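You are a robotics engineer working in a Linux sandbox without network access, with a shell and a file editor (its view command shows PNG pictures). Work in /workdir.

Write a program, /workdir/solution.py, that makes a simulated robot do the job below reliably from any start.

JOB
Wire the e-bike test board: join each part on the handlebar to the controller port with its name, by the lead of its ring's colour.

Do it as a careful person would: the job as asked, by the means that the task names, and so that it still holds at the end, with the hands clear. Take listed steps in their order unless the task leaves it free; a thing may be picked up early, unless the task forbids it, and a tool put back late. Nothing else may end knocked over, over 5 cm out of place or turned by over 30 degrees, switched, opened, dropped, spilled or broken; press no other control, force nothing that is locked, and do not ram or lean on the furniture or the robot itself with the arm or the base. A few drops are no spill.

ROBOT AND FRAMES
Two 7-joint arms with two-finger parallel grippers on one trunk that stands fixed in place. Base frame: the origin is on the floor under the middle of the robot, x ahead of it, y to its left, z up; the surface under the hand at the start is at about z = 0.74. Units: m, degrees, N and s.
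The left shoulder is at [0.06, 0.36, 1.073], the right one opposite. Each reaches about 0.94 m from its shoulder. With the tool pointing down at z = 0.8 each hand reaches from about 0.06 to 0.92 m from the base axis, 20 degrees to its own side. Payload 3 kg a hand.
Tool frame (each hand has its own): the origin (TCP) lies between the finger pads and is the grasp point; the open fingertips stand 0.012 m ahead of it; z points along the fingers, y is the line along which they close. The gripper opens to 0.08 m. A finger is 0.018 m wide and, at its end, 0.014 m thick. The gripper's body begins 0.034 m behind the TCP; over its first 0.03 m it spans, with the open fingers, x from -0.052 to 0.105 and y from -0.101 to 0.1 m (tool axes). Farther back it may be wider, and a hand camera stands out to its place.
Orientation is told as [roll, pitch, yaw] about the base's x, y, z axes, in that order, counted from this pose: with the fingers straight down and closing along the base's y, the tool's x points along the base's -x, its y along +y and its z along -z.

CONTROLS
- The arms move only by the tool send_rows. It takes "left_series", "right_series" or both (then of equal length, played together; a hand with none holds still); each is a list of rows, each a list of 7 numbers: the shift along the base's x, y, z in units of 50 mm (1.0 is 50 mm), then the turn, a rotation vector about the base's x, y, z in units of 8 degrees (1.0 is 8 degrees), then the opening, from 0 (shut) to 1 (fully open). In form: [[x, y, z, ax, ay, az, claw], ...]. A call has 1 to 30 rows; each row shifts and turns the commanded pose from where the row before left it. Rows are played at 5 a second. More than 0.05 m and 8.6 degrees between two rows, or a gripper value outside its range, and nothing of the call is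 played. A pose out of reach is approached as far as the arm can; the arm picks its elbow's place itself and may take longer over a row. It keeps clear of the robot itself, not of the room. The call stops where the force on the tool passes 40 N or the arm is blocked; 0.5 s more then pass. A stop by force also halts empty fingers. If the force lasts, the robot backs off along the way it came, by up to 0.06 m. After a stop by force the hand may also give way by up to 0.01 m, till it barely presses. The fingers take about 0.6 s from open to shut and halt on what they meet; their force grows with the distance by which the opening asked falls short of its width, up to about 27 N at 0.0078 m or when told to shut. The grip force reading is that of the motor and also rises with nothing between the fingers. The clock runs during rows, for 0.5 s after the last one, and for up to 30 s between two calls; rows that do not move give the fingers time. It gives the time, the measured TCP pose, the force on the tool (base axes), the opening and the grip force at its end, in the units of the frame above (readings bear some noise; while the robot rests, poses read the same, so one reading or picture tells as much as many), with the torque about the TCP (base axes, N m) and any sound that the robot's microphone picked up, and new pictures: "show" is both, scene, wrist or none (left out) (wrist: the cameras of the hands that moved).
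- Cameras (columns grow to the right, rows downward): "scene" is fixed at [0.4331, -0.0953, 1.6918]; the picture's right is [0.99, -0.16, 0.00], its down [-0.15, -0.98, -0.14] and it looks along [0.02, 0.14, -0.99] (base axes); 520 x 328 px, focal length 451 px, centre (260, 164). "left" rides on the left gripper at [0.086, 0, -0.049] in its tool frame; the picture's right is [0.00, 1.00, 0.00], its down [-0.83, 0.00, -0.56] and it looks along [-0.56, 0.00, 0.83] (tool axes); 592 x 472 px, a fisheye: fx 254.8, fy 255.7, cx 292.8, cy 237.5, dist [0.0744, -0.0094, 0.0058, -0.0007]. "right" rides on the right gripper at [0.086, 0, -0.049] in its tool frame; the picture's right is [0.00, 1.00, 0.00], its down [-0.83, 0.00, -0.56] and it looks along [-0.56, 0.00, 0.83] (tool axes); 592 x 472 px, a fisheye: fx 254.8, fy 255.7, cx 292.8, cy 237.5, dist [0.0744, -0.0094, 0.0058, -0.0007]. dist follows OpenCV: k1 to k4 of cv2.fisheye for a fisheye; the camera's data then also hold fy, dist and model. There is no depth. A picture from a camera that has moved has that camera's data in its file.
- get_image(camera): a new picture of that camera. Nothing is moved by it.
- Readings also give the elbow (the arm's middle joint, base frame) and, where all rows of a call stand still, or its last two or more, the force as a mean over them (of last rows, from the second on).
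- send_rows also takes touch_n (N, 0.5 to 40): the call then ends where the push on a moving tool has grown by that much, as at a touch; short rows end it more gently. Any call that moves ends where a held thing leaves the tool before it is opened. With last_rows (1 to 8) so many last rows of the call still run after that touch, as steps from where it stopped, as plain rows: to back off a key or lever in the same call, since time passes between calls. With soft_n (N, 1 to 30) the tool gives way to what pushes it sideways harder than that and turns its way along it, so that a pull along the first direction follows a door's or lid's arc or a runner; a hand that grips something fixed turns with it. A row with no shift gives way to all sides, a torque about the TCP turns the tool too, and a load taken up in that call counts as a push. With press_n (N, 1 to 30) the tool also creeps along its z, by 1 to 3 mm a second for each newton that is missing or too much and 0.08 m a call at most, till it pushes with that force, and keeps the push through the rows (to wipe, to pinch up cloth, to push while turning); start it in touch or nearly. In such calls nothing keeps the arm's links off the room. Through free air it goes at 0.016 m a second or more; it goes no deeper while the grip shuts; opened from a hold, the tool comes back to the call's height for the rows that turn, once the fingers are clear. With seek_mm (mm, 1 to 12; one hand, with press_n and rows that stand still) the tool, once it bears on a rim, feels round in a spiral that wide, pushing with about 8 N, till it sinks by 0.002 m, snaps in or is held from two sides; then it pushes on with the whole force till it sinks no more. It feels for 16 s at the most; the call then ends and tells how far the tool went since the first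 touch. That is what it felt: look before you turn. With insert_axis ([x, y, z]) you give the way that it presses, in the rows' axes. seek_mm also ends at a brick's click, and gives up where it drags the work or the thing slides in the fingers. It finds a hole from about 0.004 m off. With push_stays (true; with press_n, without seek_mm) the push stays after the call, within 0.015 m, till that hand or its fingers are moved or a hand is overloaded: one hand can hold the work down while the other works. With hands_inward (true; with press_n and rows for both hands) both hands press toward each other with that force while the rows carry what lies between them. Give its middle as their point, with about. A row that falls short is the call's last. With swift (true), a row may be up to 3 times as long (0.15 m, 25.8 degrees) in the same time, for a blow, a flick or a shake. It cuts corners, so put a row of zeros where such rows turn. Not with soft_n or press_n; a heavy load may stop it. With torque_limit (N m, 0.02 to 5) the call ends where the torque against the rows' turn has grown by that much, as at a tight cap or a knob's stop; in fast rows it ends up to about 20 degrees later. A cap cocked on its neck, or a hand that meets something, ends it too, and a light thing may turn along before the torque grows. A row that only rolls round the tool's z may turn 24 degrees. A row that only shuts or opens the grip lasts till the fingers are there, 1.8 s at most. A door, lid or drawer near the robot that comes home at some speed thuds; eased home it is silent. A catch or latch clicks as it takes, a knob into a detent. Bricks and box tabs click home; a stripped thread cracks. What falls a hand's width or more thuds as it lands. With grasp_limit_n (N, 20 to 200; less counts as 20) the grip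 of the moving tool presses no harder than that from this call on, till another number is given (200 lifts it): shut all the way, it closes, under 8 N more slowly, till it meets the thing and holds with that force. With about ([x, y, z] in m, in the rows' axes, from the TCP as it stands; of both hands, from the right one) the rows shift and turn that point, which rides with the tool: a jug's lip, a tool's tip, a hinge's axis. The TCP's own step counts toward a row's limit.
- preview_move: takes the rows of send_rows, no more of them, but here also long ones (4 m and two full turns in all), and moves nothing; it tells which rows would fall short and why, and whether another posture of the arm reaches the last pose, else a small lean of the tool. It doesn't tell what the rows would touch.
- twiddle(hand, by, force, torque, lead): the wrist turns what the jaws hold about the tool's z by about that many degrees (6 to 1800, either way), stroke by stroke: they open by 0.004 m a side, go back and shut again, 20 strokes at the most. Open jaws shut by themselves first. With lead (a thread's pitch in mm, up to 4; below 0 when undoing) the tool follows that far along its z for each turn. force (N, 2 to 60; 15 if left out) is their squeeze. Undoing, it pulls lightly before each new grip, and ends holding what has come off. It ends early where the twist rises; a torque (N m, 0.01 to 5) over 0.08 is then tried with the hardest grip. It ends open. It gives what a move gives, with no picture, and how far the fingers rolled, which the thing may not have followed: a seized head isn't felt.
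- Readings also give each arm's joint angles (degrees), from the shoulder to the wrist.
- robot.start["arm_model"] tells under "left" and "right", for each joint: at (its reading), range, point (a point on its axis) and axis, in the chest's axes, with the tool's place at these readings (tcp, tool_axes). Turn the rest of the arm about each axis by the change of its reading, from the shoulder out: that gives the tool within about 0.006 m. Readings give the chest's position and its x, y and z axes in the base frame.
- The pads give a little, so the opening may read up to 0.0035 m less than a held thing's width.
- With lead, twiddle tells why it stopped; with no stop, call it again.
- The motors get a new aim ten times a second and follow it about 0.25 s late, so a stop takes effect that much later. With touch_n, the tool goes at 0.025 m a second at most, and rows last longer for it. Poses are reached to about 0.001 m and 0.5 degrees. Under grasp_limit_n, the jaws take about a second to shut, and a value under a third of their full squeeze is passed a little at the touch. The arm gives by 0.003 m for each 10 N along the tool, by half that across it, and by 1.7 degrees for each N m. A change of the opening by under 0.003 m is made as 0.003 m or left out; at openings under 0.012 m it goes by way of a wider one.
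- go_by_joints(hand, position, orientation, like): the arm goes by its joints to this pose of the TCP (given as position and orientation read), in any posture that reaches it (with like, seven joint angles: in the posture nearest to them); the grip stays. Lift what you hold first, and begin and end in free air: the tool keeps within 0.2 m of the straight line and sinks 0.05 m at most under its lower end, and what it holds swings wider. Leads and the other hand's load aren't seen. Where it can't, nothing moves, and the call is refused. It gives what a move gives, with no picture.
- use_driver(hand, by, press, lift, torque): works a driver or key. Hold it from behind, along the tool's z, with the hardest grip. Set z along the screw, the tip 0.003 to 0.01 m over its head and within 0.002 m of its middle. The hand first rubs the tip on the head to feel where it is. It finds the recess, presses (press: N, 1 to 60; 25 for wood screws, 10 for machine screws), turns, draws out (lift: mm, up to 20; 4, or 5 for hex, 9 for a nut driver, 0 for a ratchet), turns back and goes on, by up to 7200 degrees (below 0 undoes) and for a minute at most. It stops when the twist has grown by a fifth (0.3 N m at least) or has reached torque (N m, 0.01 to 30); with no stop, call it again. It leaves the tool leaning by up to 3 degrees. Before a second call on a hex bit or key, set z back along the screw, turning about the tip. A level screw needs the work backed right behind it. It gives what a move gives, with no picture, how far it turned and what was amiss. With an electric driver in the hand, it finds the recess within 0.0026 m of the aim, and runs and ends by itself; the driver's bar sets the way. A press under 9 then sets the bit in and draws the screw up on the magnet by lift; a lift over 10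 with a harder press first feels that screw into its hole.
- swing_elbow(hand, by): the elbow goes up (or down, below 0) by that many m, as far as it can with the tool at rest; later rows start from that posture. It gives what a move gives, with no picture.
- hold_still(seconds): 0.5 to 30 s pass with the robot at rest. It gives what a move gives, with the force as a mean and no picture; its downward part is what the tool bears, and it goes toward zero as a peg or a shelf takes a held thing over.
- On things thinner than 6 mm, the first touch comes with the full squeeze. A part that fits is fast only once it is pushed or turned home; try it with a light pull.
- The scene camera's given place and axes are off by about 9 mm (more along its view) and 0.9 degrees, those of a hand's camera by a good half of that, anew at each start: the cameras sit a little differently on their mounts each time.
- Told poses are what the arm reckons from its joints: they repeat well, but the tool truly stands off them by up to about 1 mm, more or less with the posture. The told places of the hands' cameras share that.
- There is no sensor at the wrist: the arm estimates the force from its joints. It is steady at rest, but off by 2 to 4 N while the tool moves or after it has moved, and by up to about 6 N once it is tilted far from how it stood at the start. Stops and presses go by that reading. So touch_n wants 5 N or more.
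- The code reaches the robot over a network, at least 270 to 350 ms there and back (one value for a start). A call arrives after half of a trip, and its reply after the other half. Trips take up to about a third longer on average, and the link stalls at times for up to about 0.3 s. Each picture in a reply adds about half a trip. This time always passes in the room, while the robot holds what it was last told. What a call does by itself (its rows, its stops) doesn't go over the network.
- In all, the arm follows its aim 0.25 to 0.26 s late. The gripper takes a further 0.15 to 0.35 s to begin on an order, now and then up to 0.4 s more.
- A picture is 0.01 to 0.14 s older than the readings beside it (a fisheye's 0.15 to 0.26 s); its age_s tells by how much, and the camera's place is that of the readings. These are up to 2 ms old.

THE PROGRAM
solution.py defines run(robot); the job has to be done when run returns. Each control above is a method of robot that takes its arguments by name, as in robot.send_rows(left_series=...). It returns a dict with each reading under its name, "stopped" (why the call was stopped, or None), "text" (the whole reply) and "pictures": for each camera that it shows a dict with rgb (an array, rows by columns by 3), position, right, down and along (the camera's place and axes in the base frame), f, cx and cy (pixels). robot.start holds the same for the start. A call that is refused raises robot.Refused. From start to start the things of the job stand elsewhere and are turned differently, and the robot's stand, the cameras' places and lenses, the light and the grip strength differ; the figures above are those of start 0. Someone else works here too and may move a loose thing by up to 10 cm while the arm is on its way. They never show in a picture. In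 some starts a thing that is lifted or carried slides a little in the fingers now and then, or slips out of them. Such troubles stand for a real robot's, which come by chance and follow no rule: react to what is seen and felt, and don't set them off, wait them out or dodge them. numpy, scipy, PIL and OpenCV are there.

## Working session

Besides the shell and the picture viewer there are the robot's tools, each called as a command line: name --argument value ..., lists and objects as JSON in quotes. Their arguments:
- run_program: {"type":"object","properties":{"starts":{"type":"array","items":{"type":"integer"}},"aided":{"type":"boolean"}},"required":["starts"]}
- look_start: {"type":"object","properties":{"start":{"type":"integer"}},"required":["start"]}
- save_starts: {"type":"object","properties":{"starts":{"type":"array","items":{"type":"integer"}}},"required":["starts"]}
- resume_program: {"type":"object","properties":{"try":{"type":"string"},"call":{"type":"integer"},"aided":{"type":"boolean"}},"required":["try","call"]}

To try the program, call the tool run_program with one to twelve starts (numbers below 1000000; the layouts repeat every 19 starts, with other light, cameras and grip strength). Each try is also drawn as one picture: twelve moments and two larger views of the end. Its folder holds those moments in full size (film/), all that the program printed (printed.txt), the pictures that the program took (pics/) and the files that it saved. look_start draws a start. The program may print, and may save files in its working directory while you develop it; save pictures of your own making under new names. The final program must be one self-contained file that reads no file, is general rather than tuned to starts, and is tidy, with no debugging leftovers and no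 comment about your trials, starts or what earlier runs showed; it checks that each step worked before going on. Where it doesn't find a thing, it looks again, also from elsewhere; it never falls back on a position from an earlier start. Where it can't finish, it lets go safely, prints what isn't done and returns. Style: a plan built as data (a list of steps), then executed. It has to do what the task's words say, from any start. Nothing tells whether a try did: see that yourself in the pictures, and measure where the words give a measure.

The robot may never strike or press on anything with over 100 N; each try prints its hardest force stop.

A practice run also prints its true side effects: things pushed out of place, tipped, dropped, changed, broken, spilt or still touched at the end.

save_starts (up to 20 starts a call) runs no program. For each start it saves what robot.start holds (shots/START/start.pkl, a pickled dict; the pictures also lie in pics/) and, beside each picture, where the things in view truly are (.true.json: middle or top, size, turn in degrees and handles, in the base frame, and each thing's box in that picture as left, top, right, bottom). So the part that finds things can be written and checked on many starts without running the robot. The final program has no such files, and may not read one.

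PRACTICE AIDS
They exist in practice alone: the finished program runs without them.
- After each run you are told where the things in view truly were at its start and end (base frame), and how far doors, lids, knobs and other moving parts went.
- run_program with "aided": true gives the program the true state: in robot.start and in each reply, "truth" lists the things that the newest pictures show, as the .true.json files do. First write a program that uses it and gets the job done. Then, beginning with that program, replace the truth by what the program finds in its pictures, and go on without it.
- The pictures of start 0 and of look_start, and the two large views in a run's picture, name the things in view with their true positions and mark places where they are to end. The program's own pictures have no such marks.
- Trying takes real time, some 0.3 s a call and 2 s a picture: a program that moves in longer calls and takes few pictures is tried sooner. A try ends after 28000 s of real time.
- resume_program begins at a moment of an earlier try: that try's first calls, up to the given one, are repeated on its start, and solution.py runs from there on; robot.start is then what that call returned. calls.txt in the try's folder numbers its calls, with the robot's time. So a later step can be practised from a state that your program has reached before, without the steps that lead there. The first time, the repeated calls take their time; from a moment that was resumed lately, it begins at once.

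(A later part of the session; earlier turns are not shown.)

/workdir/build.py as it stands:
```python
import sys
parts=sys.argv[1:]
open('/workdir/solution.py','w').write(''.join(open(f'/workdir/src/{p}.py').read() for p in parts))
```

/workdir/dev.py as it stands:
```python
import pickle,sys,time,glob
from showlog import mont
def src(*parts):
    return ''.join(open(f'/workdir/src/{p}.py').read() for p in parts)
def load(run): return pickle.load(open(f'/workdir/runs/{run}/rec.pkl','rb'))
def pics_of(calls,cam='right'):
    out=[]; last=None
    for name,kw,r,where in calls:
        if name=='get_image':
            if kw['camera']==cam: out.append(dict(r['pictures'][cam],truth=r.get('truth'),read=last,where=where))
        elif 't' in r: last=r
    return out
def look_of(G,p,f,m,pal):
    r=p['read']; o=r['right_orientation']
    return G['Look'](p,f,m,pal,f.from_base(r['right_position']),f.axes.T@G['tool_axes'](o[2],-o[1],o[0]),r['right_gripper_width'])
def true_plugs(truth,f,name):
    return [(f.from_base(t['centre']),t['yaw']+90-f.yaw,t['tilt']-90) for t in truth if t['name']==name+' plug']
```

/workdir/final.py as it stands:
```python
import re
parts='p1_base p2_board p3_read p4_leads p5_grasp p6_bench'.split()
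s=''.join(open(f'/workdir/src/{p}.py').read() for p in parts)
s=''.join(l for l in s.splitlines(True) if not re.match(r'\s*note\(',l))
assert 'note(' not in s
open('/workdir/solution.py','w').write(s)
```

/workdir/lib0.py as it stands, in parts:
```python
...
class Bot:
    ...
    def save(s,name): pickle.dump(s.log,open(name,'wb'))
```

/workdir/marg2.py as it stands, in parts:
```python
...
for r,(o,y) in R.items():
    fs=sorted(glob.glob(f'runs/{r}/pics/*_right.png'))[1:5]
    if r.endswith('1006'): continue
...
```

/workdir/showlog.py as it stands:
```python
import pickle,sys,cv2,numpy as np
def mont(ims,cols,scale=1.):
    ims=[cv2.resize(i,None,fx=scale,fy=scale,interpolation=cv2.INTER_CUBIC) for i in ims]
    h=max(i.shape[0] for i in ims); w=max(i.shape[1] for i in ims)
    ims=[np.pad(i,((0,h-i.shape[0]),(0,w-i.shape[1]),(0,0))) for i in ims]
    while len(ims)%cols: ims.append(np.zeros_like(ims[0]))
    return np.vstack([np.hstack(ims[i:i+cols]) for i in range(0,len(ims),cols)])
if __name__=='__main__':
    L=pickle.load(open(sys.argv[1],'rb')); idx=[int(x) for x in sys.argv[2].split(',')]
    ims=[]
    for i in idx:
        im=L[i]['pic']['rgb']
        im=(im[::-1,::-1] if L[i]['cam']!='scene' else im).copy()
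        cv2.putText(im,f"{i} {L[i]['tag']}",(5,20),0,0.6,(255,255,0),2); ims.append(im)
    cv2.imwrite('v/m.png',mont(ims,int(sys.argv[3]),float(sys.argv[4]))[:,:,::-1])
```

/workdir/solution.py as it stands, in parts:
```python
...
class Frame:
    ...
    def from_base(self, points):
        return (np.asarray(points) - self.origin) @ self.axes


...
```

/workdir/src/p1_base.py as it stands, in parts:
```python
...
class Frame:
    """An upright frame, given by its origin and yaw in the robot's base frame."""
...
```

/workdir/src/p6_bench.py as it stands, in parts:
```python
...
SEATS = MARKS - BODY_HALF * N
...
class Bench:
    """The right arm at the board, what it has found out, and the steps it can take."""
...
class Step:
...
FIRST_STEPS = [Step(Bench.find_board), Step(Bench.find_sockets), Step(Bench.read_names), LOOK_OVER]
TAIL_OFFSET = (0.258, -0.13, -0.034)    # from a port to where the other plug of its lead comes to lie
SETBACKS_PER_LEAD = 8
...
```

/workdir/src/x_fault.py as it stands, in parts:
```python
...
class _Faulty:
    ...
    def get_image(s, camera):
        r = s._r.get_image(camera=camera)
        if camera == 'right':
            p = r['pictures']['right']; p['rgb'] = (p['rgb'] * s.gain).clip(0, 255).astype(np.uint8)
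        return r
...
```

```bash
cd /workdir && sed -i 's/TAIL_OFFSET = (0.258, -0.13, -0.034)    # from a port to where the other plug of its lead comes to lie/TAIL_OFFSET = (0.26, -0.145, -0.04)    # from a port to about where the other plug of its lead comes to lie/' src/p6_bench.py && python ord.py | grep ">" ; cat > src/x_resume.py <<'E'


_read_names = Bench.read_names
def read_names(self):
    """dev only: take over the seated plugs of a resumed try from the truth"""
    _read_names(self)
    truth = self.robot.get_image(camera='scene').get('truth', []) + self.robot.get_image(camera='right').get('truth', [])
    for t in truth:
        if t['name'].endswith('plug'):
            d = np.linalg.norm(SEATS - self.arm.frame.from_base(t['centre']), axis=1)
            if d.min() < 0.006:
                s = int(d.argmin()); self.snapped.add(s); self.depths[s] = []; self.columns[s] = 0.0
    print('snapped', self.snapped)
FIRST_STEPS[2] = Step(read_names)
E
python build.py p1_base p2_board p3_read p4_leads p5_grasp p6_bench x_resume dev_rec; grep -n "chest position" solution.py
python - <<'E'
import json,glob
for s in ('1015','1019'):
    print(open(f'/workdir/runs/069_start{s}/calls.txt').read().count('\n'))
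E
sed -n 84,100p runs/069_start1015/calls.txt | tr '\n' ';'; echo; sed -n 262,280p runs/069_start1019/calls.txt | tr '\n' ';'; echo; ls runs/069_start1019/pics | grep png | tr '\n' ' ' | sed 's/_right.png//g'; echo;  grep -n get_image runs/069_start1019/calls.txt | cut -d: -f1 | tr '\n' ' '
```

```text
140:        self.shoulder = np.array(robot.start["chest position"]) + model["point"][0]
593
527
84 194.4 s get_image;85 205.7 s send_rows;86 206.0 s get_image;87 209.7 s send_rows;88 211.7 s send_rows;89 214.4 s send_rows;90 216.0 s send_rows;91 219.1 s send_rows;92 220.9 s send_rows;93 222.4 s send_rows;94 224.0 s send_rows;95 226.2 s send_rows;96 230.3 s send_rows;97 232.2 s send_rows;98 232.5 s get_image;99 235.2 s send_rows;100 235.5 s get_image;
262 629.6 s send_rows;263 631.6 s send_rows;264 633.9 s send_rows;265 637.6 s send_rows;266 639.8 s send_rows;267 640.2 s get_image;268 642.7 s send_rows;269 645.6 s send_rows;270 647.7 s send_rows;271 650.0 s send_rows;272 651.7 s send_rows;273 652.9 s send_rows;274 655.2 s send_rows;275 657.0 s send_rows;276 659.6 s send_rows;277 661.6 s send_rows;278 662.0 s get_image;279 664.7 s send_rows;280 665.1 s get_image;
000_left.png 000 000_scene.png 002_scene.png 004 007 009 012 018 021 024 027 043 046 048 051 072 074 076 079 094 107 109 112 114 127 129 132 134 147 149 151 154 167 169 171 174 186 188 190 193 205 207 209 211 219 231 233 235 238 251 264 266 268 270 278 291 293 295 297 310 322 324 326 328 334 336 339 341 348 350 352 355 361 363 365 367 380 382 384 386 399 411 413 415 417 428 430 432 435 442 453 456 458 460 472 485 487 489 491 499 511 513 515 517 524 577 579 581 
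2 4 6 8 10 15 17 19 21 33 35 37 39 55 57 59 61 73 84 86 88 90 101 103 105 107 118 120 122 124 136 138 140 142 153 155 157 159 170 172 174 176 183 194 196 198 200 212 224 226 228 230 237 249 251 253 255 267 278 280 282 284 290 292 294 296 303 305 307 309 315 317 319 321 333 335 337 339 351 362 364 366 368 379 381 383 385 392 403 405 407 409 421 433 435 437 439 446 458 460 462 464 471 522 524 526 
```

resume_program --try "069_start1015" --call 96 --aided true

```text
start 1015: the program ran to its end; ended at 1133 s after 402 calls; force stops 0; side effects: none; picture: runs/071_start1015/film.png
truly, at the start (base frame, m): orange lead middle [0.524, -0.107, 0.743]; orange plug middle [0.396, 0.017, 0.746], turned 46.0 degrees; orange plug middle [0.652, -0.231, 0.746], turned -134.0 degrees; yellow lead middle [0.574, 0.004, 0.743]; yellow plug middle [0.443, 0.123, 0.746], turned 48.0 degrees; yellow plug middle [0.706, -0.116, 0.746], turned -132.0 degrees; green lead middle [0.423, -0.041, 0.743]; green plug middle [0.292, 0.079, 0.746], turned 48.0 degrees; green plug middle [0.554, -0.161, 0.746], turned -132.0 degrees; blue lead middle [0.465, -0.013, 0.743]; blue plug middle [0.342, 0.115, 0.746], turned 44.0 degrees; blue plug middle [0.588, -0.142, 0.746], turned -136.0 degrees; red lead middle [0.539, -0.038, 0.743]; red plug middle [0.421, 0.095, 0.746], turned 42.0 degrees; red plug middle [0.657, -0.171, 0.746], turned -138.0 degrees
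truly, at the end (base frame, m): orange lead middle [0.445, 0.082, 0.812]; orange plug middle [0.465, 0.218, 0.836], turned -46.0 degrees; orange plug middle [0.534, 0.075, 0.78], turned -45.0 degrees; yellow lead middle [0.473, 0.053, 0.785]; yellow plug middle [0.532, 0.15, 0.835], turned -45.0 degrees; yellow plug middle [0.506, 0.103, 0.78], turned -45.0 degrees; green lead middle [0.582, -0.039, 0.801]; green plug middle [0.619, -0.01, 0.78], turned -45.0 degrees; green plug middle [0.599, 0.083, 0.835], turned -45.0 degrees; blue lead middle [0.559, -0.038, 0.786]; blue plug middle [0.667, 0.016, 0.835], turned -45.0 degrees; blue plug middle [0.563, 0.046, 0.78], turned -45.0 degrees; red lead middle [0.605, -0.082, 0.795]; red plug middle [0.734, -0.051, 0.835], turned -45.0 degrees; red plug middle [0.591, 0.018, 0.78], turned -45.0 degrees
snapped {0}
Setback with the orange lead (take): its free plug lies against another one.
All five leads are wired.
real s 1217 cpu 67 sim 1133.2
```

resume_program --try "069_start1019" --call 276 --aided true

```text
start 1019: the program ran to its end; ended at 679 s after 9 calls; force stops 0; side effects: none; picture: runs/072_start1019/film.png
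truly, at the start (base frame, m): orange lead middle [0.507, -0.099, 0.743]; orange plug middle [0.377, 0.022, 0.746], turned 47.0 degrees; orange plug middle [0.636, -0.221, 0.746], turned -133.0 degrees; yellow lead middle [0.525, 0.059, 0.746]; yellow plug middle [0.39, 0.173, 0.746], turned 46.0 degrees; yellow plug middle [0.676, -0.033, 0.758], turned -112.0 degrees; green lead middle [0.441, -0.067, 0.743]; green plug middle [0.316, 0.06, 0.746], turned 45.0 degrees; green plug middle [0.566, -0.193, 0.746], turned -135.0 degrees; blue lead middle [0.591, -0.024, 0.746]; blue plug middle [0.486, 0.119, 0.746], turned -149.0 degrees; blue plug middle [0.721, -0.144, 0.746], turned 52.0 degrees; red lead middle [0.557, -0.076, 0.743]; red plug middle [0.443, 0.061, 0.746], turned 40.0 degrees; red plug middle [0.672, -0.212, 0.746], turned -140.0 degrees
truly, at the end (base frame, m): orange lead middle [0.512, -0.098, 0.743]; orange plug middle [0.379, 0.02, 0.747], turned 52.0 degrees; orange plug middle [0.638, -0.223, 0.747], turned -135.0 degrees; yellow lead middle [0.469, 0.052, 0.791]; yellow plug middle [0.532, 0.15, 0.835], turned -45.0 degrees; yellow plug middle [0.506, 0.103, 0.78], turned -45.0 degrees; green lead middle [0.574, -0.038, 0.798]; green plug middle [0.6, 0.083, 0.835], turned -44.0 degrees; green plug middle [0.619, -0.01, 0.78], turned -45.0 degrees; blue lead middle [0.531, -0.087, 0.754]; blue plug middle [0.639, -0.202, 0.747], turned -120.0 degrees; blue plug middle [0.563, 0.046, 0.78], turned -45.0 degrees; red lead middle [0.559, -0.076, 0.743]; red plug middle [0.444, 0.06, 0.747], turned 40.0 degrees; red plug middle [0.673, -0.212, 0.746], turned -141.0 degrees
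Setback with the board (find_sockets): the ports and rings were not made out.
Not done: no lead is wired.
real s 27 cpu 8 sim 679.2
```

```bash
cd /workdir && python tl.py 071_start1015 | grep -v "hold\|seek\|column\|pressed" | cut -c1-170
```

```text
   names [1 0 4 2 3] 1.22
  #21 sv 21222  
#21 t259 take (2, 20.0) green
  #23 hover sq (-207,-183,16,183,20) o22 c5.0 fit (-213,-184,6,-177,-0)0.90 true (-213,-183,6,-177,0)
#44 t332 take (2, 28.0) green
  #53 sv 21122  found (336,-115,6,21,0)0.86 true (338,-114,7,22,0)
  #55 hover pinch (339,-114,15,21,15) o18 c1.6 fit (337,-114,6,22,-1)0.82 true (338,-114,7,22,0)
  #70 sv 21122  found (336,-98,6,17,0)0.84 true (339,-98,6,17,0)
  #72 hover sq (330,-100,16,17,28) o22 c0.0 fit (337,-97,6,17,-1)0.77 true (339,-98,6,17,0)
#87 t442 take (0, 20.0) orange
  #96 sv 21022  found (323,-145,6,6,0)0.74 (-30,-151,6,178,0)0.88 true (-30,-151,7,177,0) (326,-145,7,6,0)
  #98 hover sq (317,-146,16,6,20) o22 c0.0 fit (325,-144,6,6,-1)0.90 true (326,-145,7,6,0)
#117 t512 take (0, 28.0) orange
  #125 sv 11022  found (216,-131,6,5,0)0.84 true (218,-131,8,5,-6)
  #127 hover pinch (219,-131,15,5,15) o18 c1.7 fit (219,-130,6,6,-2)0.88 true (218,-131,8,5,-6)
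    #132 t546 send/set_down (192,-160,27,10,15,-0) F(-0,1,-1) w11.8  the force on the tool changed by as much as  
  #143 sv 11022  found (191,-162,6,14,0)0.88 true (193,-162,7,14,0)
  #152 sv 11022  
#152 t580 take (1, 28.0) yellow
  #154 hover pinch (190,-124,15,53,15) o35 c2.3 fit (187,-122,7,19,0)0.92 true (188,-123,7,18,0)
  #169 sv 11022  found (166,-125,6,19,0)0.89 true (168,-124,6,19,0)
  #171 hover sq (161,-128,16,19,28) o20 c0.2 fit (167,-124,6,19,-1)0.90 true (168,-124,6,19,0)
#185 t658 take (0, 28.0) orange
  #193 sv 10022  found (191,-206,6,-7,0)0.92 true (193,-207,7,-7,0)
  #195 hover pinch (190,-207,16,113,-20) o52 c4.0 fit (191,-207,7,-6,0)0.95 true (193,-207,7,-7,0)
  #210 sv 10022  found (207,-136,6,10,0)0.85 true (209,-135,7,10,-1)
  #212 hover sq (201,-137,16,10,28) o22 c0.0 fit (209,-135,6,10,-1)0.91 true (209,-135,7,10,-1)
#226 t751 take (3, 20.0) blue
  #235 sv 00022  found (204,-172,6,-20,0)0.89 (-144,-121,6,175,0)0.78 true (-143,-120,7,175,0) (205,-172,7,-20,0)
  #237 hover sq (198,-170,16,-20,20) o22 c0.1 fit (205,-171,6,-20,-1)0.82 true (205,-172,7,-20,0)
#256 t822 take (3, 28.0) blue
  #264 sv 00012  found (238,-124,6,23,0)0.89 true (240,-123,7,23,0)
  #266 hover pinch (238,-124,13,71,0) o40 c2.6 fit (238,-123,6,25,-0)0.92 true (240,-123,7,23,0)
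  #281 sv 00012  found (236,-138,6,19,0)0.89 true (238,-138,6,20,0)
  #283 hover sq (230,-140,16,19,28) o22 c0.0 fit (237,-137,6,19,-1)0.83 true (238,-138,6,20,0)
#297 t909 take (4, 20.0) red
  #306 sv 00002  found (220,-98,6,-5,0)0.86 (-133,-81,6,176,0)0.84 true (-133,-81,7,177,0) (222,-97,7,-5,0)
  #308 hover sq (214,-97,16,-5,20) o22 c0.2 fit (221,-96,6,-5,-1)0.73 true (222,-97,7,-5,0)
#327 t980 take (4, 28.0) red
  #336 sv 00001  found (250,-126,6,35,0)0.89 true (252,-126,7,36,0)
  #338 hover sq (245,-129,16,35,28) o22 c0.0 fit (251,-125,6,36,-1)0.89 true (252,-126,7,36,0)
  #401 sv 00000  
```

```bash
cd /workdir && python final.py && awk 'length>120' solution.py; grep -n -i "note(\|truth\|pickle\|open(\|trial\|debug" solution.py; sed -n '/^LOOK_OVER/,$p' solution.py
```

```text
LOOK_OVER = Step(Bench.look_over)
FIRST_STEPS = [Step(Bench.find_board), Step(Bench.find_sockets), Step(Bench.read_names), LOOK_OVER]
TAIL_OFFSET = (0.26, -0.145, -0.04)    # from a port to about where the other plug of its lead comes to lie
SETBACKS_PER_LEAD = 8
MOST_ROUNDS = 30


def turn_of(bench, scene, lead, setbacks):
    """The lower, the sooner a lead is wired: first a half-done one, then one to be taken by its left end.

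    Leads wait for those that lie in their way, and the one for the rightmost ring would hang over the others.
    """
    port, grasp = bench.sockets[lead][0], choose_grasp(scene, lead, tilt_for(bench.loose_ends(lead)[0]), bench.arm)
    if bench.anchor(lead) is not None:
        return 15.0 if grasp and scene.blocks(grasp) else -20.0 + 10 * setbacks
    if grasp is None:
        return 20.0
    if not scene.is_right_end(grasp.plug):
        return -10.0 + grasp.cost + 2 * setbacks
    tail, others = MARKS[port] + TAIL_OFFSET, scene.without([lead])
    crowded = (any((np.linalg.norm(cloud - tail, axis=1) < 0.03).any() for cloud in others.clouds)
               + 2 * any(np.linalg.norm(plug.centre - tail) < 0.035 for plugs in others.plugs for plug in plugs))
    return grasp.cost + 2 * setbacks + 6 * (RINGS[lead][0] > 0.15) + 8 * grasp.plug.centre[1] + crowded


def lead_steps(bench, scene, lead):
    port, ring = bench.sockets[lead]
    ends = bench.loose_ends(lead)
    steps = []
    if len(ends) == 2:
        steps = [(Bench.take, lead, tilt_for(port)), (Bench.draw_out, port)]
    else:
        grasp = choose_grasp(scene, lead, tilt_for(ends[0]), bench.arm)
        if grasp is None or scene.blocks(grasp) or (ends == [port] and not grasp.square):
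            steps = [(Bench.unplug, port + ring - ends[0], lead), (Bench.carry_over, port)]
    if steps:
        steps += [(Bench.lay_tail, port), (Bench.bring, port), (Bench.plug_in, port)]
    last = ring if steps else ends[0]
    steps += [(Bench.take, lead, tilt_for(last)), (Bench.swing_in,), (Bench.bring, last), (Bench.plug_in, last)]
    return [Step(action, tuple(arguments), lead) for action, *arguments in steps]


def wiring_plan(bench, setbacks):
    """The steps for all that is still to be wired, and then a last press on the plugs that may have been tugged."""
    leads = [lead for lead in range(len(RINGS)) if setbacks[lead] < SETBACKS_PER_LEAD]
    scene, waiting, steps = bench.scene, list(filter(bench.loose_ends, leads)), []
    while waiting:
        first = min(waiting, key=lambda lead: turn_of(bench, scene, lead, setbacks[lead]))
        steps += lead_steps(bench, scene, first)
        waiting.remove(first)
        scene = scene.without([first])
    ports, rings = ([(bench.sockets[lead][end], lead) for lead in leads] for end in (0, 1))
    steps += [Step(Bench.press_home, (port, lead), lead) for port, lead in ports if bench.has_crept(port)]
    rings = [(ring, lead) for ring, lead in rings if steps or ring not in bench.pressed]
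    return steps + [Step(Bench.press_home, (ring, lead), lead) for ring, lead in rings]


def execute(bench, plan):
    """Carry out a plan; gives the step that failed, or None."""
    for step in plan:
        try:
            step.action(bench, *step.arguments)
        except (Trouble, bench.robot.Refused) as trouble:
            subject = "the board" if step.lead is None else f"the {bench.palette.names[step.lead]} lead"
            print(f"Setback with {subject} ({step.action.__name__}): {trouble}.")
            bench.let_go()
            return step
    return None


def run(robot):
    bench = Bench(robot)
    if execute(bench, FIRST_STEPS):
        print("Not done: no lead is wired.")
        return
    setbacks = [0] * len(RINGS)
    for _ in range(MOST_ROUNDS):
        plan = wiring_plan(bench, setbacks)
        if not plan:
            break
        failed = execute(bench, plan)
        if failed:
            setbacks[failed.lead] += 1
        execute(bench, [LOOK_OVER])
    bench.arm.unwind()
    unfinished = [name for lead, name in enumerate(bench.palette.names) if bench.loose_ends(lead)]
    print(f"Not done: the leads {', '.join(unfinished)}." if unfinished else "All five leads are wired.")
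```

run_program --starts '[1020,1021,1022,1023,1024,1025,1026,1027,1028,1029]'

```text
start 1020: the program ran to its end; ended at 853 s after 380 calls; force stops 0; side effects: none; picture: runs/073_start1020/film.png
truly, at the start (base frame, m): orange lead middle [0.502, -0.105, 0.743]; orange plug middle [0.374, 0.019, 0.746], turned 45.0 degrees; orange plug middle [0.628, -0.23, 0.746], turned -135.0 degrees; yellow lead middle [0.532, 0.023, 0.743]; yellow plug middle [0.409, 0.152, 0.746], turned 44.0 degrees; yellow plug middle [0.655, -0.105, 0.746], turned -136.0 degrees; green lead middle [0.446, -0.071, 0.743]; green plug middle [0.321, 0.056, 0.746], turned 44.0 degrees; green plug middle [0.569, -0.199, 0.746], turned -136.0 degrees; blue lead middle [0.48, -0.026, 0.743]; blue plug middle [0.355, 0.101, 0.746], turned 44.0 degrees; blue plug middle [0.604, -0.153, 0.746], turned -136.0 degrees; red lead middle [0.565, -0.074, 0.743]; red plug middle [0.434, 0.046, 0.746], turned 48.0 degrees; red plug middle [0.696, -0.193, 0.746], turned -132.0 degrees
truly, at the end (base frame, m): orange lead middle [0.439, 0.086, 0.8]; orange plug middle [0.465, 0.218, 0.835], turned -45.0 degrees; orange plug middle [0.534, 0.075, 0.78], turned -45.0 degrees; yellow lead middle [0.468, 0.05, 0.801]; yellow plug middle [0.532, 0.15, 0.835], turned -45.0 degrees; yellow plug middle [0.506, 0.103, 0.78], turned -45.0 degrees; green lead middle [0.585, -0.038, 0.795]; green plug middle [0.599, 0.083, 0.835], turned -45.0 degrees; green plug middle [0.619, -0.01, 0.78], turned -45.0 degrees; blue lead middle [0.56, -0.039, 0.786]; blue plug middle [0.667, 0.016, 0.835], turned -45.0 degrees; blue plug middle [0.563, 0.047, 0.78], turned -45.0 degrees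; red lead middle [0.605, -0.081, 0.794]; red plug middle [0.734, -0.051, 0.835], turned -46.0 degrees; red plug middle [0.591, 0.018, 0.78], turned -45.0 degrees
All five leads are wired.

start 1021: the program ran to its end; ended at 874 s after 399 calls; force stops 0; side effects: none; picture: runs/073_start1021/film.png
truly, at the start (base frame, m): orange lead middle [0.53, -0.117, 0.743]; orange plug middle [0.4, 0.005, 0.746], turned 47.0 degrees; orange plug middle [0.659, -0.239, 0.746], turned -133.0 degrees; yellow lead middle [0.537, 0.019, 0.743]; yellow plug middle [0.413, 0.147, 0.746], turned 44.0 degrees; yellow plug middle [0.66, -0.109, 0.746], turned -136.0 degrees; green lead middle [0.415, -0.047, 0.743]; green plug middle [0.291, 0.08, 0.746], turned 44.0 degrees; green plug middle [0.539, -0.175, 0.746], turned -136.0 degrees; blue lead middle [0.475, -0.013, 0.743]; blue plug middle [0.349, 0.113, 0.746], turned 45.0 degrees; blue plug middle [0.601, -0.138, 0.746], turned -135.0 degrees; red lead middle [0.543, -0.049, 0.743]; red plug middle [0.422, 0.081, 0.746], turned 43.0 degrees; red plug middle [0.664, -0.179, 0.746], turned -137.0 degrees
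truly, at the end (base frame, m): orange lead middle [0.438, 0.086, 0.802]; orange plug middle [0.465, 0.218, 0.835], turned -45.0 degrees; orange plug middle [0.534, 0.075, 0.78], turned -45.0 degrees; yellow lead middle [0.471, 0.05, 0.799]; yellow plug middle [0.532, 0.15, 0.835], turned -45.0 degrees; yellow plug middle [0.506, 0.103, 0.78], turned -45.0 degrees; green lead middle [0.581, -0.039, 0.795]; green plug middle [0.6, 0.083, 0.835], turned -44.0 degrees; green plug middle [0.619, -0.01, 0.78], turned -45.0 degrees; blue lead middle [0.558, -0.038, 0.787]; blue plug middle [0.667, 0.016, 0.835], turned -45.0 degrees; blue plug middle [0.563, 0.046, 0.78], turned -45.0 degrees; red lead middle [0.605, -0.082, 0.796]; red plug middle [0.734, -0.051, 0.835], turned -45.0 degrees; red plug middle [0.591, 0.018, 0.78], turned -45.0 degrees
All five leads are wired.

start 1022: the program ran to its end; ended at 1086 s after 529 calls; force stops 0; side effects: eb orange lead a on the floor; picture: runs/073_start1022/film.png
truly, at the start (base frame, m): orange lead middle [0.529, -0.148, 0.744]; orange plug middle [0.418, -0.01, 0.746], turned 38.0 degrees; orange plug middle [0.648, -0.28, 0.746], turned -138.0 degrees; yellow lead middle [0.563, 0.007, 0.743]; yellow plug middle [0.432, 0.126, 0.746], turned 45.0 degrees; yellow plug middle [0.681, -0.122, 0.747], turned -145.0 degrees; green lead middle [0.464, -0.073, 0.743]; green plug middle [0.328, 0.039, 0.746], turned 45.0 degrees; green plug middle [0.606, -0.178, 0.746], turned -130.0 degrees; blue lead middle [0.556, -0.116, 0.743]; blue plug middle [0.438, 0.017, 0.746], turned 42.0 degrees; blue plug middle [0.675, -0.248, 0.746], turned -139.0 degrees; red lead middle [0.656, -0.083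, 0.743]; red plug middle [0.538, 0.048, 0.747], turned 36.0 degrees; red plug middle [0.782, -0.208, 0.746], turned -135.0 degrees
truly, at the end (base frame, m): orange lead middle [0.192, -0.011, 0.046]; orange plug middle [0.29, -0.151, 0.01], turned 46.0 degrees; orange plug middle [0.097, 0.138, 0.052], turned -150.0 degrees; yellow lead middle [0.506, 0.015, 0.794]; yellow plug middle [0.568, 0.115, 0.835], turned -45.0 degrees; yellow plug middle [0.541, 0.068, 0.78], turned -45.0 degrees; green lead middle [0.593, -0.062, 0.78]; green plug middle [0.635, 0.048, 0.835], turned -44.0 degrees; green plug middle [0.654, -0.045, 0.78], turned -45.0 degrees; blue lead middle [0.603, -0.071, 0.775]; blue plug middle [0.702, -0.019, 0.835], turned -45.0 degrees; blue plug middle [0.598, 0.011, 0.78], turned -45.0 degrees; red lead middle [0.642, -0.12, 0.796]; red plug middle [0.769, -0.087, 0.835], turned -45.0 degrees; red plug middle [0.626, -0.017, 0.78], turned -45.0 degrees
Setback with the orange lead (take): no plug of it lies where the hand can take it.
Setback with the orange lead (take): no plug of it lies where the hand can take it.
Setback with the orange lead (take): no plug of it lies where the hand can take it.
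Setback with the orange lead (take): no plug of it lies where the hand can take it.
Setback with the orange lead (take): no plug of it lies where the hand can take it.
Setback with the orange lead (take): no plug of it lies where the hand can take it.
Setback with the orange lead (take): no plug of it lies where the hand can take it.
Setback with the orange lead (take): no plug of it lies where the hand can take it.
Not done: the leads orange.

start 1023: the program ran to its end; ended at 783 s after 347 calls; force stops 0; side effects: none; picture: runs/073_start1023/film.png
truly, at the start (base frame, m): orange lead middle [0.447, -0.027, 0.743]; orange plug middle [0.321, 0.098, 0.746], turned 45.0 degrees; orange plug middle [0.573, -0.153, 0.746], turned -135.0 degrees; yellow lead middle [0.489, 0.081, 0.743]; yellow plug middle [0.361, 0.204, 0.746], turned 46.0 degrees; yellow plug middle [0.616, -0.042, 0.746], turned -134.0 degrees; green lead middle [0.379, -0.031, 0.743]; green plug middle [0.253, 0.094, 0.746], turned 45.0 degrees; green plug middle [0.505, -0.157, 0.746], turned -135.0 degrees; blue lead middle [0.44, 0.023, 0.743]; blue plug middle [0.314, 0.148, 0.746], turned 45.0 degrees; blue plug middle [0.566, -0.103, 0.746], turned -135.0 degrees; red lead middle [0.546, -0.014, 0.743]; red plug middle [0.407, 0.097, 0.746], turned 51.0 degrees; red plug middle [0.685, -0.125, 0.746], turned -129.0 degrees
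truly, at the end (base frame, m): orange lead middle [0.404, 0.121, 0.802]; orange plug middle [0.43, 0.253, 0.835], turned -45.0 degrees; orange plug middle [0.499, 0.11, 0.78], turned -45.0 degrees; yellow lead middle [0.433, 0.085, 0.801]; yellow plug middle [0.497, 0.186, 0.835], turned -45.0 degrees; yellow plug middle [0.471, 0.138, 0.78], turned -45.0 degrees; green lead middle [0.55, -0.003, 0.797]; green plug middle [0.564, 0.119, 0.835], turned -45.0 degrees; green plug middle [0.584, 0.025, 0.78], turned -45.0 degrees; blue lead middle [0.525, -0.004, 0.786]; blue plug middle [0.631, 0.051, 0.835], turned -45.0 degrees; blue plug middle [0.527, 0.082, 0.78], turned -45.0 degrees; red lead middle [0.57, -0.047, 0.794]; red plug middle [0.698, -0.016, 0.835], turned -45.0 degrees; red plug middle [0.556, 0.053, 0.78], turned -45.0 degrees
All five leads are wired.

start 1024: the program ran to its end; ended at 792 s after 350 calls; force stops 0; side effects: none; picture: runs/073_start1024/film.png
truly, at the start (base frame, m): orange lead middle [0.529, -0.122, 0.744]; orange plug middle [0.4, 0.0, 0.746], turned 46.0 degrees; orange plug middle [0.644, -0.253, 0.746], turned -147.0 degrees; yellow lead middle [0.587, -0.008, 0.743]; yellow plug middle [0.465, 0.122, 0.746], turned 43.0 degrees; yellow plug middle [0.709, -0.137, 0.746], turned -137.0 degrees; green lead middle [0.472, -0.09, 0.744]; green plug middle [0.349, 0.034, 0.746], turned 39.0 degrees; green plug middle [0.589, -0.218, 0.747], turned -148.0 degrees; blue lead middle [0.497, -0.061, 0.743]; blue plug middle [0.369, 0.062, 0.746], turned 46.0 degrees; blue plug middle [0.626, -0.184, 0.746], turned -134.0 degrees; red lead middle [0.571, -0.064, 0.743]; red plug middle [0.439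, 0.055, 0.746], turned 48.0 degrees; red plug middle [0.703, -0.182, 0.746], turned -132.0 degrees
truly, at the end (base frame, m): orange lead middle [0.475, 0.051, 0.8]; orange plug middle [0.5, 0.182, 0.835], turned -45.0 degrees; orange plug middle [0.57, 0.039, 0.78], turned -45.0 degrees; yellow lead middle [0.503, 0.015, 0.799]; yellow plug middle [0.568, 0.115, 0.835], turned -45.0 degrees; yellow plug middle [0.541, 0.068, 0.78], turned -45.0 degrees; green lead middle [0.615, -0.074, 0.795]; green plug middle [0.635, 0.048, 0.835], turned -44.0 degrees; green plug middle [0.654, -0.045, 0.78], turned -45.0 degrees; blue lead middle [0.595, -0.074, 0.786]; blue plug middle [0.702, -0.019, 0.835], turned -45.0 degrees; blue plug middle [0.598, 0.011, 0.78], turned -45.0 degrees; red lead middle [0.64, -0.117, 0.794]; red plug middle [0.769, -0.086, 0.835], turned -45.0 degrees; red plug middle [0.626, -0.017, 0.78], turned -45.0 degrees
All five leads are wired.

start 1025: the program ran to its end; ended at 839 s after 367 calls; force stops 0; side effects: none; picture: runs/073_start1025/film.png
truly, at the start (base frame, m): orange lead middle [0.544, -0.14, 0.743]; orange plug middle [0.42, -0.013, 0.746], turned 44.0 degrees; orange plug middle [0.669, -0.267, 0.746], turned -136.0 degrees; yellow lead middle [0.62, -0.066, 0.743]; yellow plug middle [0.494, 0.06, 0.746], turned 42.0 degrees; yellow plug middle [0.745, -0.191, 0.746], turned -135.0 degrees; green lead middle [0.467, -0.099, 0.743]; green plug middle [0.34, 0.026, 0.746], turned 45.0 degrees; green plug middle [0.593, -0.224, 0.746], turned -135.0 degrees; blue lead middle [0.508, -0.06, 0.743]; blue plug middle [0.384, 0.066, 0.746], turned 45.0 degrees; blue plug middle [0.633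, -0.187, 0.746], turned -135.0 degrees; red lead middle [0.577, 0.0, 0.743]; red plug middle [0.449, 0.123, 0.746], turned 46.0 degrees; red plug middle [0.704, -0.124, 0.746], turned -134.0 degrees
truly, at the end (base frame, m): orange lead middle [0.474, 0.05, 0.802]; orange plug middle [0.501, 0.182, 0.835], turned -45.0 degrees; orange plug middle [0.57, 0.039, 0.78], turned -45.0 degrees; yellow lead middle [0.504, 0.015, 0.802]; yellow plug middle [0.568, 0.115, 0.836], turned -46.0 degrees; yellow plug middle [0.542, 0.068, 0.78], turned -45.0 degrees; green lead middle [0.617, -0.074, 0.8]; green plug middle [0.635, 0.048, 0.835], turned -45.0 degrees; green plug middle [0.655, -0.045, 0.78], turned -45.0 degrees; blue lead middle [0.596, -0.075, 0.787]; blue plug middle [0.702, -0.019, 0.835], turned -45.0 degrees; blue plug middle [0.598, 0.011, 0.78], turned -45.0 degrees; red lead middle [0.643, -0.121, 0.798]; red plug middle [0.769, -0.087, 0.836], turned -45.0 degrees; red plug middle [0.626, -0.017, 0.78], turned -45.0 degrees
All five leads are wired.

start 1026: the program ran to its end; ended at 809 s after 350 calls; force stops 0; side effects: none; picture: runs/073_start1026/film.png
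truly, at the start (base frame, m): orange lead middle [0.502, -0.077, 0.743]; orange plug middle [0.378, 0.05, 0.746], turned 44.0 degrees; orange plug middle [0.626, -0.204, 0.746], turned -136.0 degrees; yellow lead middle [0.543, 0.039, 0.743]; yellow plug middle [0.42, 0.168, 0.746], turned 43.0 degrees; yellow plug middle [0.665, -0.09, 0.746], turned -137.0 degrees; green lead middle [0.43, -0.043, 0.743]; green plug middle [0.314, 0.092, 0.746], turned 40.0 degrees; green plug middle [0.545, -0.178, 0.746], turned -140.0 degrees; blue lead middle [0.475, -0.013, 0.743]; blue plug middle [0.349, 0.113, 0.746], turned 45.0 degrees; blue plug middle [0.601, -0.138, 0.746], turned -135.0 degrees; red lead middle [0.545, -0.037, 0.743]; red plug middle [0.416, 0.086, 0.746], turned 47.0 degrees; red plug middle [0.674, -0.159, 0.746], turned -133.0 degrees
truly, at the end (base frame, m): orange lead middle [0.44, 0.086, 0.8]; orange plug middle [0.465, 0.218, 0.835], turned -45.0 degrees; orange plug middle [0.534, 0.075, 0.78], turned -45.0 degrees; yellow lead middle [0.47, 0.05, 0.799]; yellow plug middle [0.532, 0.151, 0.835], turned -45.0 degrees; yellow plug middle [0.506, 0.103, 0.78], turned -45.0 degrees; green lead middle [0.582, -0.038, 0.795]; green plug middle [0.6, 0.083, 0.835], turned -44.0 degrees; green plug middle [0.619, -0.01, 0.78], turned -45.0 degrees; blue lead middle [0.56, -0.039, 0.785]; blue plug middle [0.667, 0.016, 0.835], turned -45.0 degrees; blue plug middle [0.563, 0.046, 0.78], turned -45.0 degrees; red lead middle [0.605, -0.082, 0.793]; red plug middle [0.734, -0.051, 0.835], turned -45.0 degrees; red plug middle [0.591, 0.018, 0.78], turned -45.0 degrees
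All five leads are wired.

start 1027: the program ran to its end; ended at 761 s after 346 calls; force stops 0; side effects: none; picture: runs/073_start1027/film.png
truly, at the start (base frame, m): orange lead middle [0.447, -0.027, 0.743]; orange plug middle [0.321, 0.098, 0.746], turned 45.0 degrees; orange plug middle [0.573, -0.153, 0.746], turned -135.0 degrees; yellow lead middle [0.494, 0.065, 0.743]; yellow plug middle [0.368, 0.19, 0.746], turned 45.0 degrees; yellow plug middle [0.62, -0.06, 0.746], turned -135.0 degrees; green lead middle [0.477, -0.109, 0.743]; green plug middle [0.345, 0.01, 0.746], turned 48.0 degrees; green plug middle [0.608, -0.229, 0.746], turned -132.0 degrees; blue lead middle [0.44, 0.023, 0.743]; blue plug middle [0.314, 0.148, 0.746], turned 45.0 degrees; blue plug middle [0.566, -0.103, 0.746], turned -135.0 degrees; red lead middle [0.507, 0.0, 0.743]; red plug middle [0.38, 0.125, 0.746], turned 45.0 degrees; red plug middle [0.633, -0.124, 0.746], turned -135.0 degrees
truly, at the end (base frame, m): orange lead middle [0.404, 0.122, 0.8]; orange plug middle [0.43, 0.253, 0.835], turned -45.0 degrees; orange plug middle [0.499, 0.11, 0.78], turned -45.0 degrees; yellow lead middle [0.434, 0.085, 0.799]; yellow plug middle [0.497, 0.186, 0.835], turned -45.0 degrees; yellow plug middle [0.471, 0.138, 0.78], turned -45.0 degrees; green lead middle [0.544, -0.003, 0.795]; green plug middle [0.564, 0.119, 0.835], turned -45.0 degrees; green plug middle [0.584, 0.025, 0.78], turned -45.0 degrees; blue lead middle [0.524, -0.003, 0.786]; blue plug middle [0.631, 0.051, 0.835], turned -45.0 degrees; blue plug middle [0.527, 0.082, 0.78], turned -45.0 degrees; red lead middle [0.569, -0.046, 0.795]; red plug middle [0.698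, -0.016, 0.835], turned -45.0 degrees; red plug middle [0.556, 0.054, 0.78], turned -45.0 degrees
All five leads are wired.

start 1028: the program ran to its end; ended at 797 s after 349 calls; force stops 0; side effects: none; picture: runs/073_start1028/film.png
truly, at the start (base frame, m): orange lead middle [0.574, -0.065, 0.745]; orange plug middle [0.507, 0.099, 0.747], turned 22.0 degrees; orange plug middle [0.665, -0.217, 0.746], turned -142.0 degrees; yellow lead middle [0.554, 0.011, 0.744]; yellow plug middle [0.432, 0.14, 0.746], turned 41.0 degrees; yellow plug middle [0.664, -0.125, 0.747], turned -150.0 degrees; green lead middle [0.466, -0.101, 0.743]; green plug middle [0.336, 0.021, 0.746], turned 47.0 degrees; green plug middle [0.595, -0.223, 0.746], turned -133.0 degrees; blue lead middle [0.467, -0.01, 0.743]; blue plug middle [0.341, 0.115, 0.746], turned 45.0 degrees; blue plug middle [0.594, -0.135, 0.746], turned -135.0 degrees; red lead middle [0.6, -0.062, 0.743]; red plug middle [0.455, 0.037, 0.746], turned 50.0 degrees; red plug middle [0.743, -0.165, 0.746], turned -132.0 degrees
truly, at the end (base frame, m): orange lead middle [0.437, 0.087, 0.8]; orange plug middle [0.465, 0.218, 0.835], turned -45.0 degrees; orange plug middle [0.534, 0.075, 0.78], turned -45.0 degrees; yellow lead middle [0.471, 0.049, 0.801]; yellow plug middle [0.532, 0.15, 0.835], turned -45.0 degrees; yellow plug middle [0.506, 0.103, 0.78], turned -45.0 degrees; green lead middle [0.582, -0.039, 0.798]; green plug middle [0.599, 0.083, 0.835], turned -45.0 degrees; green plug middle [0.619, -0.01, 0.78], turned -45.0 degrees; blue lead middle [0.561, -0.039, 0.786]; blue plug middle [0.667, 0.016, 0.835], turned -45.0 degrees; blue plug middle [0.563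, 0.047, 0.78], turned -45.0 degrees; red lead middle [0.605, -0.082, 0.793]; red plug middle [0.734, -0.051, 0.835], turned -45.0 degrees; red plug middle [0.591, 0.018, 0.78], turned -45.0 degrees
All five leads are wired.

start 1029: the program ran to its end; ended at 1072 s after 463 calls; force stops 0; side effects: none; picture: runs/073_start1029/film.png
truly, at the start (base frame, m): orange lead middle [0.577, -0.081, 0.743]; orange plug middle [0.448, 0.042, 0.746], turned 46.0 degrees; orange plug middle [0.705, -0.204, 0.746], turned -134.0 degrees; yellow lead middle [0.633, 0.019, 0.743]; yellow plug middle [0.511, 0.149, 0.746], turned 43.0 degrees; yellow plug middle [0.755, -0.11, 0.746], turned -137.0 degrees; green lead middle [0.509, -0.049, 0.743]; green plug middle [0.381, 0.074, 0.746], turned 46.0 degrees; green plug middle [0.637, -0.172, 0.746], turned -134.0 degrees; blue lead middle [0.53, -0.009, 0.743]; blue plug middle [0.406, 0.119, 0.746], turned 44.0 degrees; blue plug middle [0.654, -0.137, 0.746], turned -136.0 degrees; red lead middle [0.68, -0.077, 0.743]; red plug middle [0.586, 0.074, 0.747], turned 34.0 degrees; red plug middle [0.776, -0.228, 0.746], turned -146.0 degrees
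truly, at the end (base frame, m): orange lead middle [0.511, 0.085, 0.801]; orange plug middle [0.536, 0.218, 0.835], turned -45.0 degrees; orange plug middle [0.605, 0.075, 0.78], turned -46.0 degrees; yellow lead middle [0.542, 0.049, 0.8]; yellow plug middle [0.577, 0.103, 0.78], turned -45.0 degrees; yellow plug middle [0.603, 0.15, 0.835], turned -45.0 degrees; green lead middle [0.65, -0.039, 0.797]; green plug middle [0.67, 0.083, 0.835], turned -45.0 degrees; green plug middle [0.69, -0.01, 0.78], turned -45.0 degrees; blue lead middle [0.63, -0.039, 0.787]; blue plug middle [0.737, 0.016, 0.835], turned -45.0 degrees; blue plug middle [0.633, 0.046, 0.78], turned -45.0 degrees; red lead middle [0.675, -0.08, 0.794]; red plug middle [0.805, -0.051, 0.835], turned -45.0 degrees; red plug middle [0.662, 0.018, 0.78], turned -45.0 degrees
Setback with the yellow lead (take): no plug of it lies where the hand can take it.
Setback with the yellow lead (plug_in): the plug has shifted too far in the fingers.
All five leads are wired.
```

```bash
cd /workdir && cp solution.py final_073.py && cp -r src src_bak9 && python - <<'E'
from PIL import Image,ImageDraw
import glob
fs=sorted(glob.glob('runs/073_start1022/pics/*_right.png'))
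print([f[-13:-10] for f in fs])
m=Image.new('RGB',(5*380,4*303))
for k,f in enumerate(fs[5:25]):
    im=Image.open(f).convert('RGB').rotate(180).resize((380,303),Image.LANCZOS); ImageDraw.Draw(im).text((5,5),f[-13:-10],fill='white'); m.paste(im,(380*(k%5),303*(k//5)))
m.save('v/m.png')
E
ls runs/073_start1022/film; grep get_image runs/073_start1022/calls.txt | head -40 | cut -d' ' -f1,2 | tr '\n' ';'
```

```text
['000', '004', '007', '009', '011', '018', '020', '023', '026', '043', '058', '061', '063', '066', '081', '083', '086', '089', '097', '111', '113', '116', '121', '123', '125', '130', '132', '134', '140', '142', '144', '147', '161', '174', '177', '179', '181', '189', '202', '204', '206', '209', '221', '223', '225', '227', '241', '252', '255', '257', '259', '271', '273', '275', '277', '285', '298', '300', '302', '304', '317', '329', '331', '333', '335', '343', '355', '357', '359', '364', '366', '368', '372', '374', '376', '381', '383', '386', '390', '392', '394', '398', '400', '402', '407', '410', '412', '416', '418', '420', '424', '426', '428', '433', '436', '438', '442', '444', '446', '450', '452', '454', '459', '461', '464', '468', '470', '472', '476', '478', '480', '485', '487', '489', '494', '496', '498', '503', '505', '507', '512', '514', '516', '521', '523', '525', '529', '531', '533', '538', '540', '542', '577', '580', '582']
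00_0s.png
01_50s.png
02_87s.png
03_136s.png
04_196s.png
05_275s.png
06_349s.png
07_488s.png
08_672s.png
09_828s.png
10_971s.png
11_1086s.png
2 4.1;4 8.0;6 10.7;8 13.0;10 15.3;15 24.5;17 27.4;19 30.4;21 50.0;33 82.2;45 104.9;47 107.8;49 110.7;51 121.0;63 147.4;65 150.4;67 153.4;69 162.4;76 179.1;88 202.2;90 205.1;92 208.0;96 219.2;98 221.9;100 224.8;104 234.7;106 237.5;108 240.5;113 253.0;115 256.0;117 258.9;119 271.4;131 304.9;143 327.9;145 330.8;147 333.7;149 341.5;156 357.8;168 380.6;170 383.6;
```

View /workdir/v/m.png

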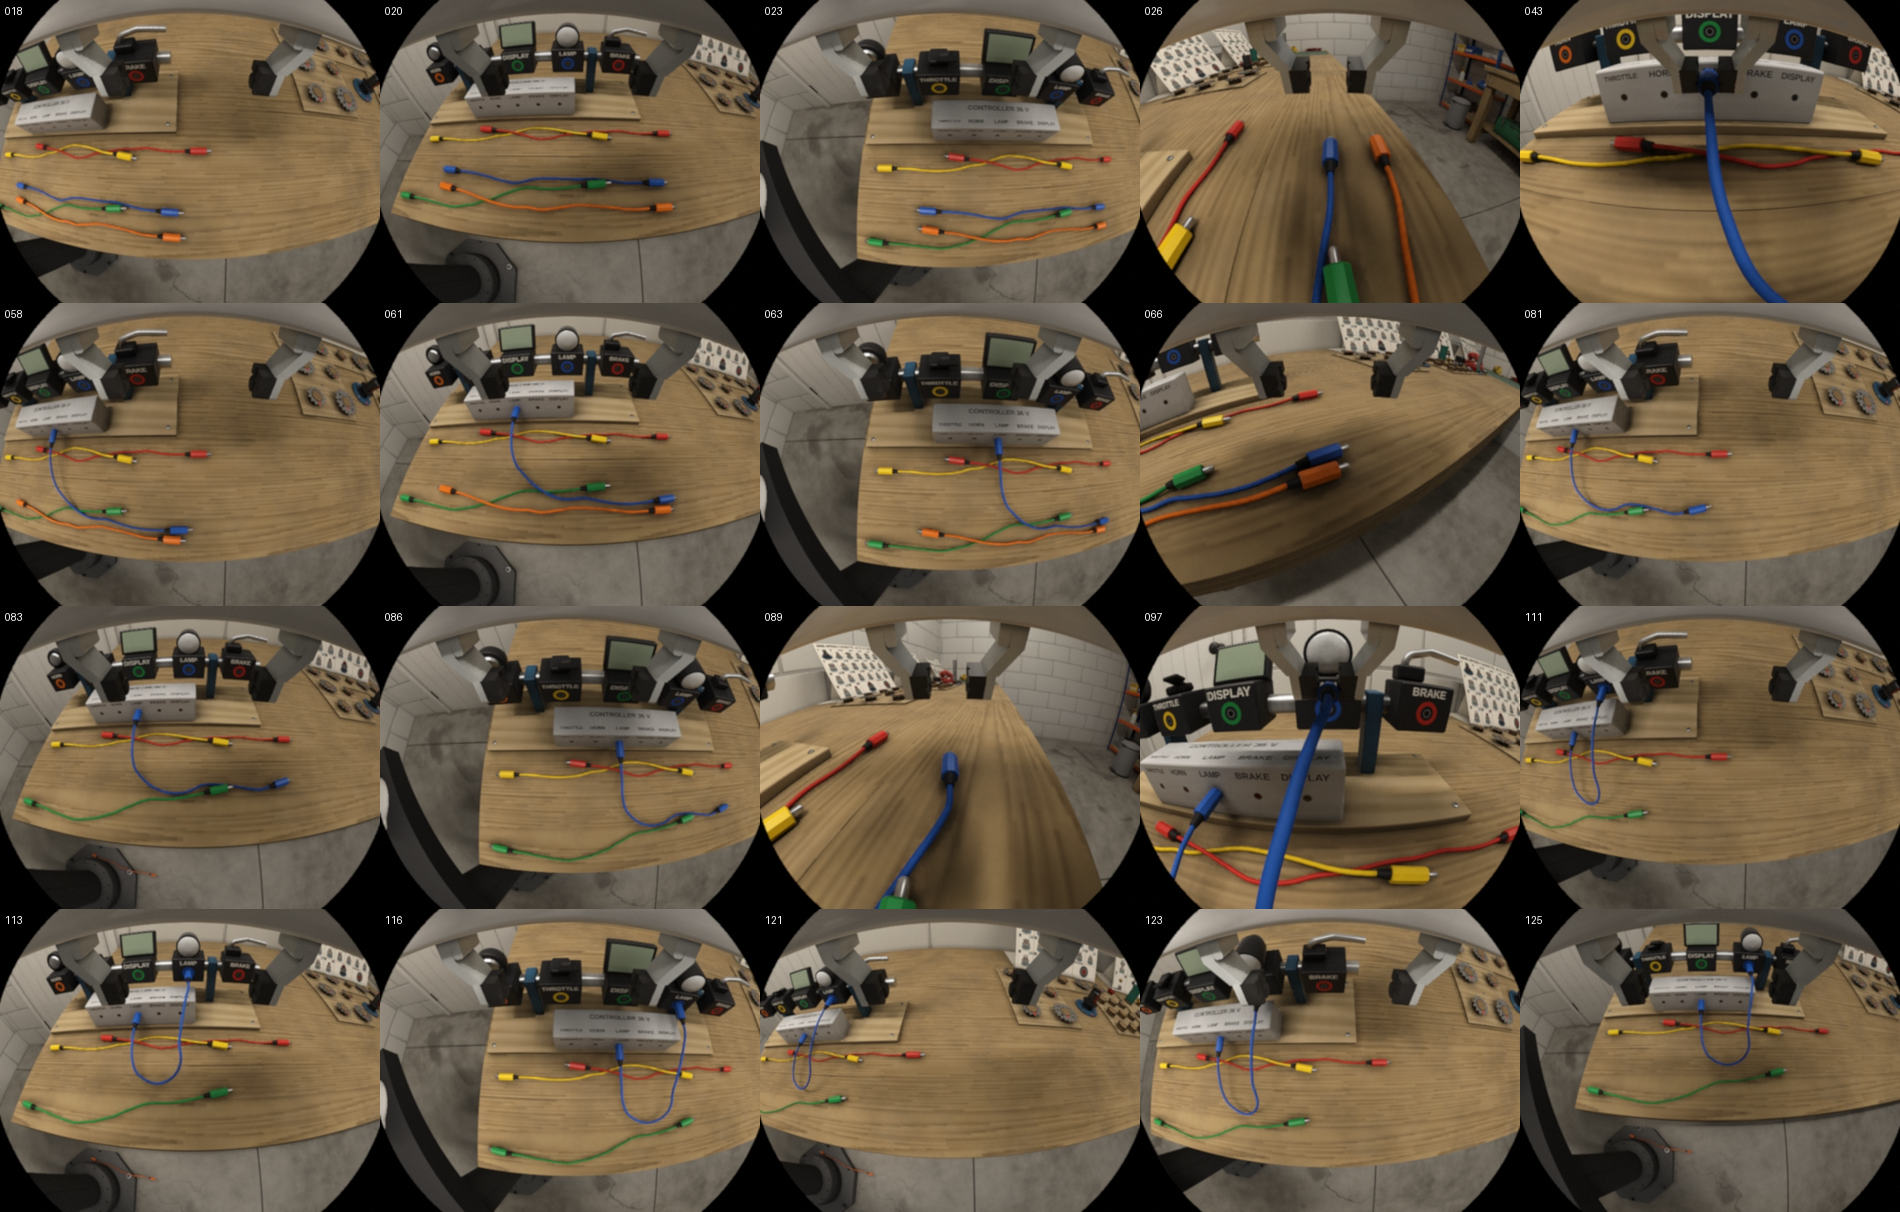

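```bash
cd /workdir && sed -n 49,64p runs/073_start1022/calls.txt | tr '\n' ';'; python - <<'E'
import json,numpy as np
from dev import *
exec(src('p1_base'))
f=Frame((0.5717+0.0354,0.0563-0.0354,0.74),-45)
p=json.load(open('runs/073_start1022/pics/066_right.json')); r,d,a=(np.array(p[k]) for k in('right','down','along'))
x=-0.83*d-0.56*a; z=-0.56*d+0.83*a; tcp=np.array(p['position'])-0.086*x+0.049*z
xb=-x@f.axes; print((f.from_base(tcp)*1e3).round(),np.degrees(np.arctan2(xb[1],xb[0])),np.degrees(np.arcsin(xb[2])))
E
cat > solution.py <<'E'
import numpy as np
def run(robot):
    c, s = np.cos(np.radians(-45)), np.sin(np.radians(-45)); A = np.array([[c, -s, 0], [s, c, 0], [0, 0, 1]])
    B = lambda p: ((np.array(p) - (0.6071, 0.0209, 0.74)) @ A * 1e3).round().tolist()
    st = robot.start
    print(B(st['right_position']), st['right_orientation'], st['right_gripper_width'], st.get('stopped'))
    for cam in ('right', 'scene'):
        r = robot.get_image(camera=cam)
        print([(t['name'], B(t['centre'])) for t in r['truth'] if t['name'] in ('orange plug', 'blue plug')])
E
```

```text
49 110.7 s get_image;50 120.7 s send_rows;51 121.0 s get_image;52 124.8 s send_rows;53 126.7 s send_rows;54 128.8 s send_rows;55 130.4 s send_rows;56 133.3 s send_rows;57 135.6 s send_rows;58 137.5 s send_rows;59 139.8 s send_rows;60 143.2 s send_rows;61 145.1 s go_by_joints;62 147.1 s send_rows;63 147.4 s get_image;64 150.0 s send_rows;[ 255. -168.   69.] 63.42178667244417 15.193042884881761
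```

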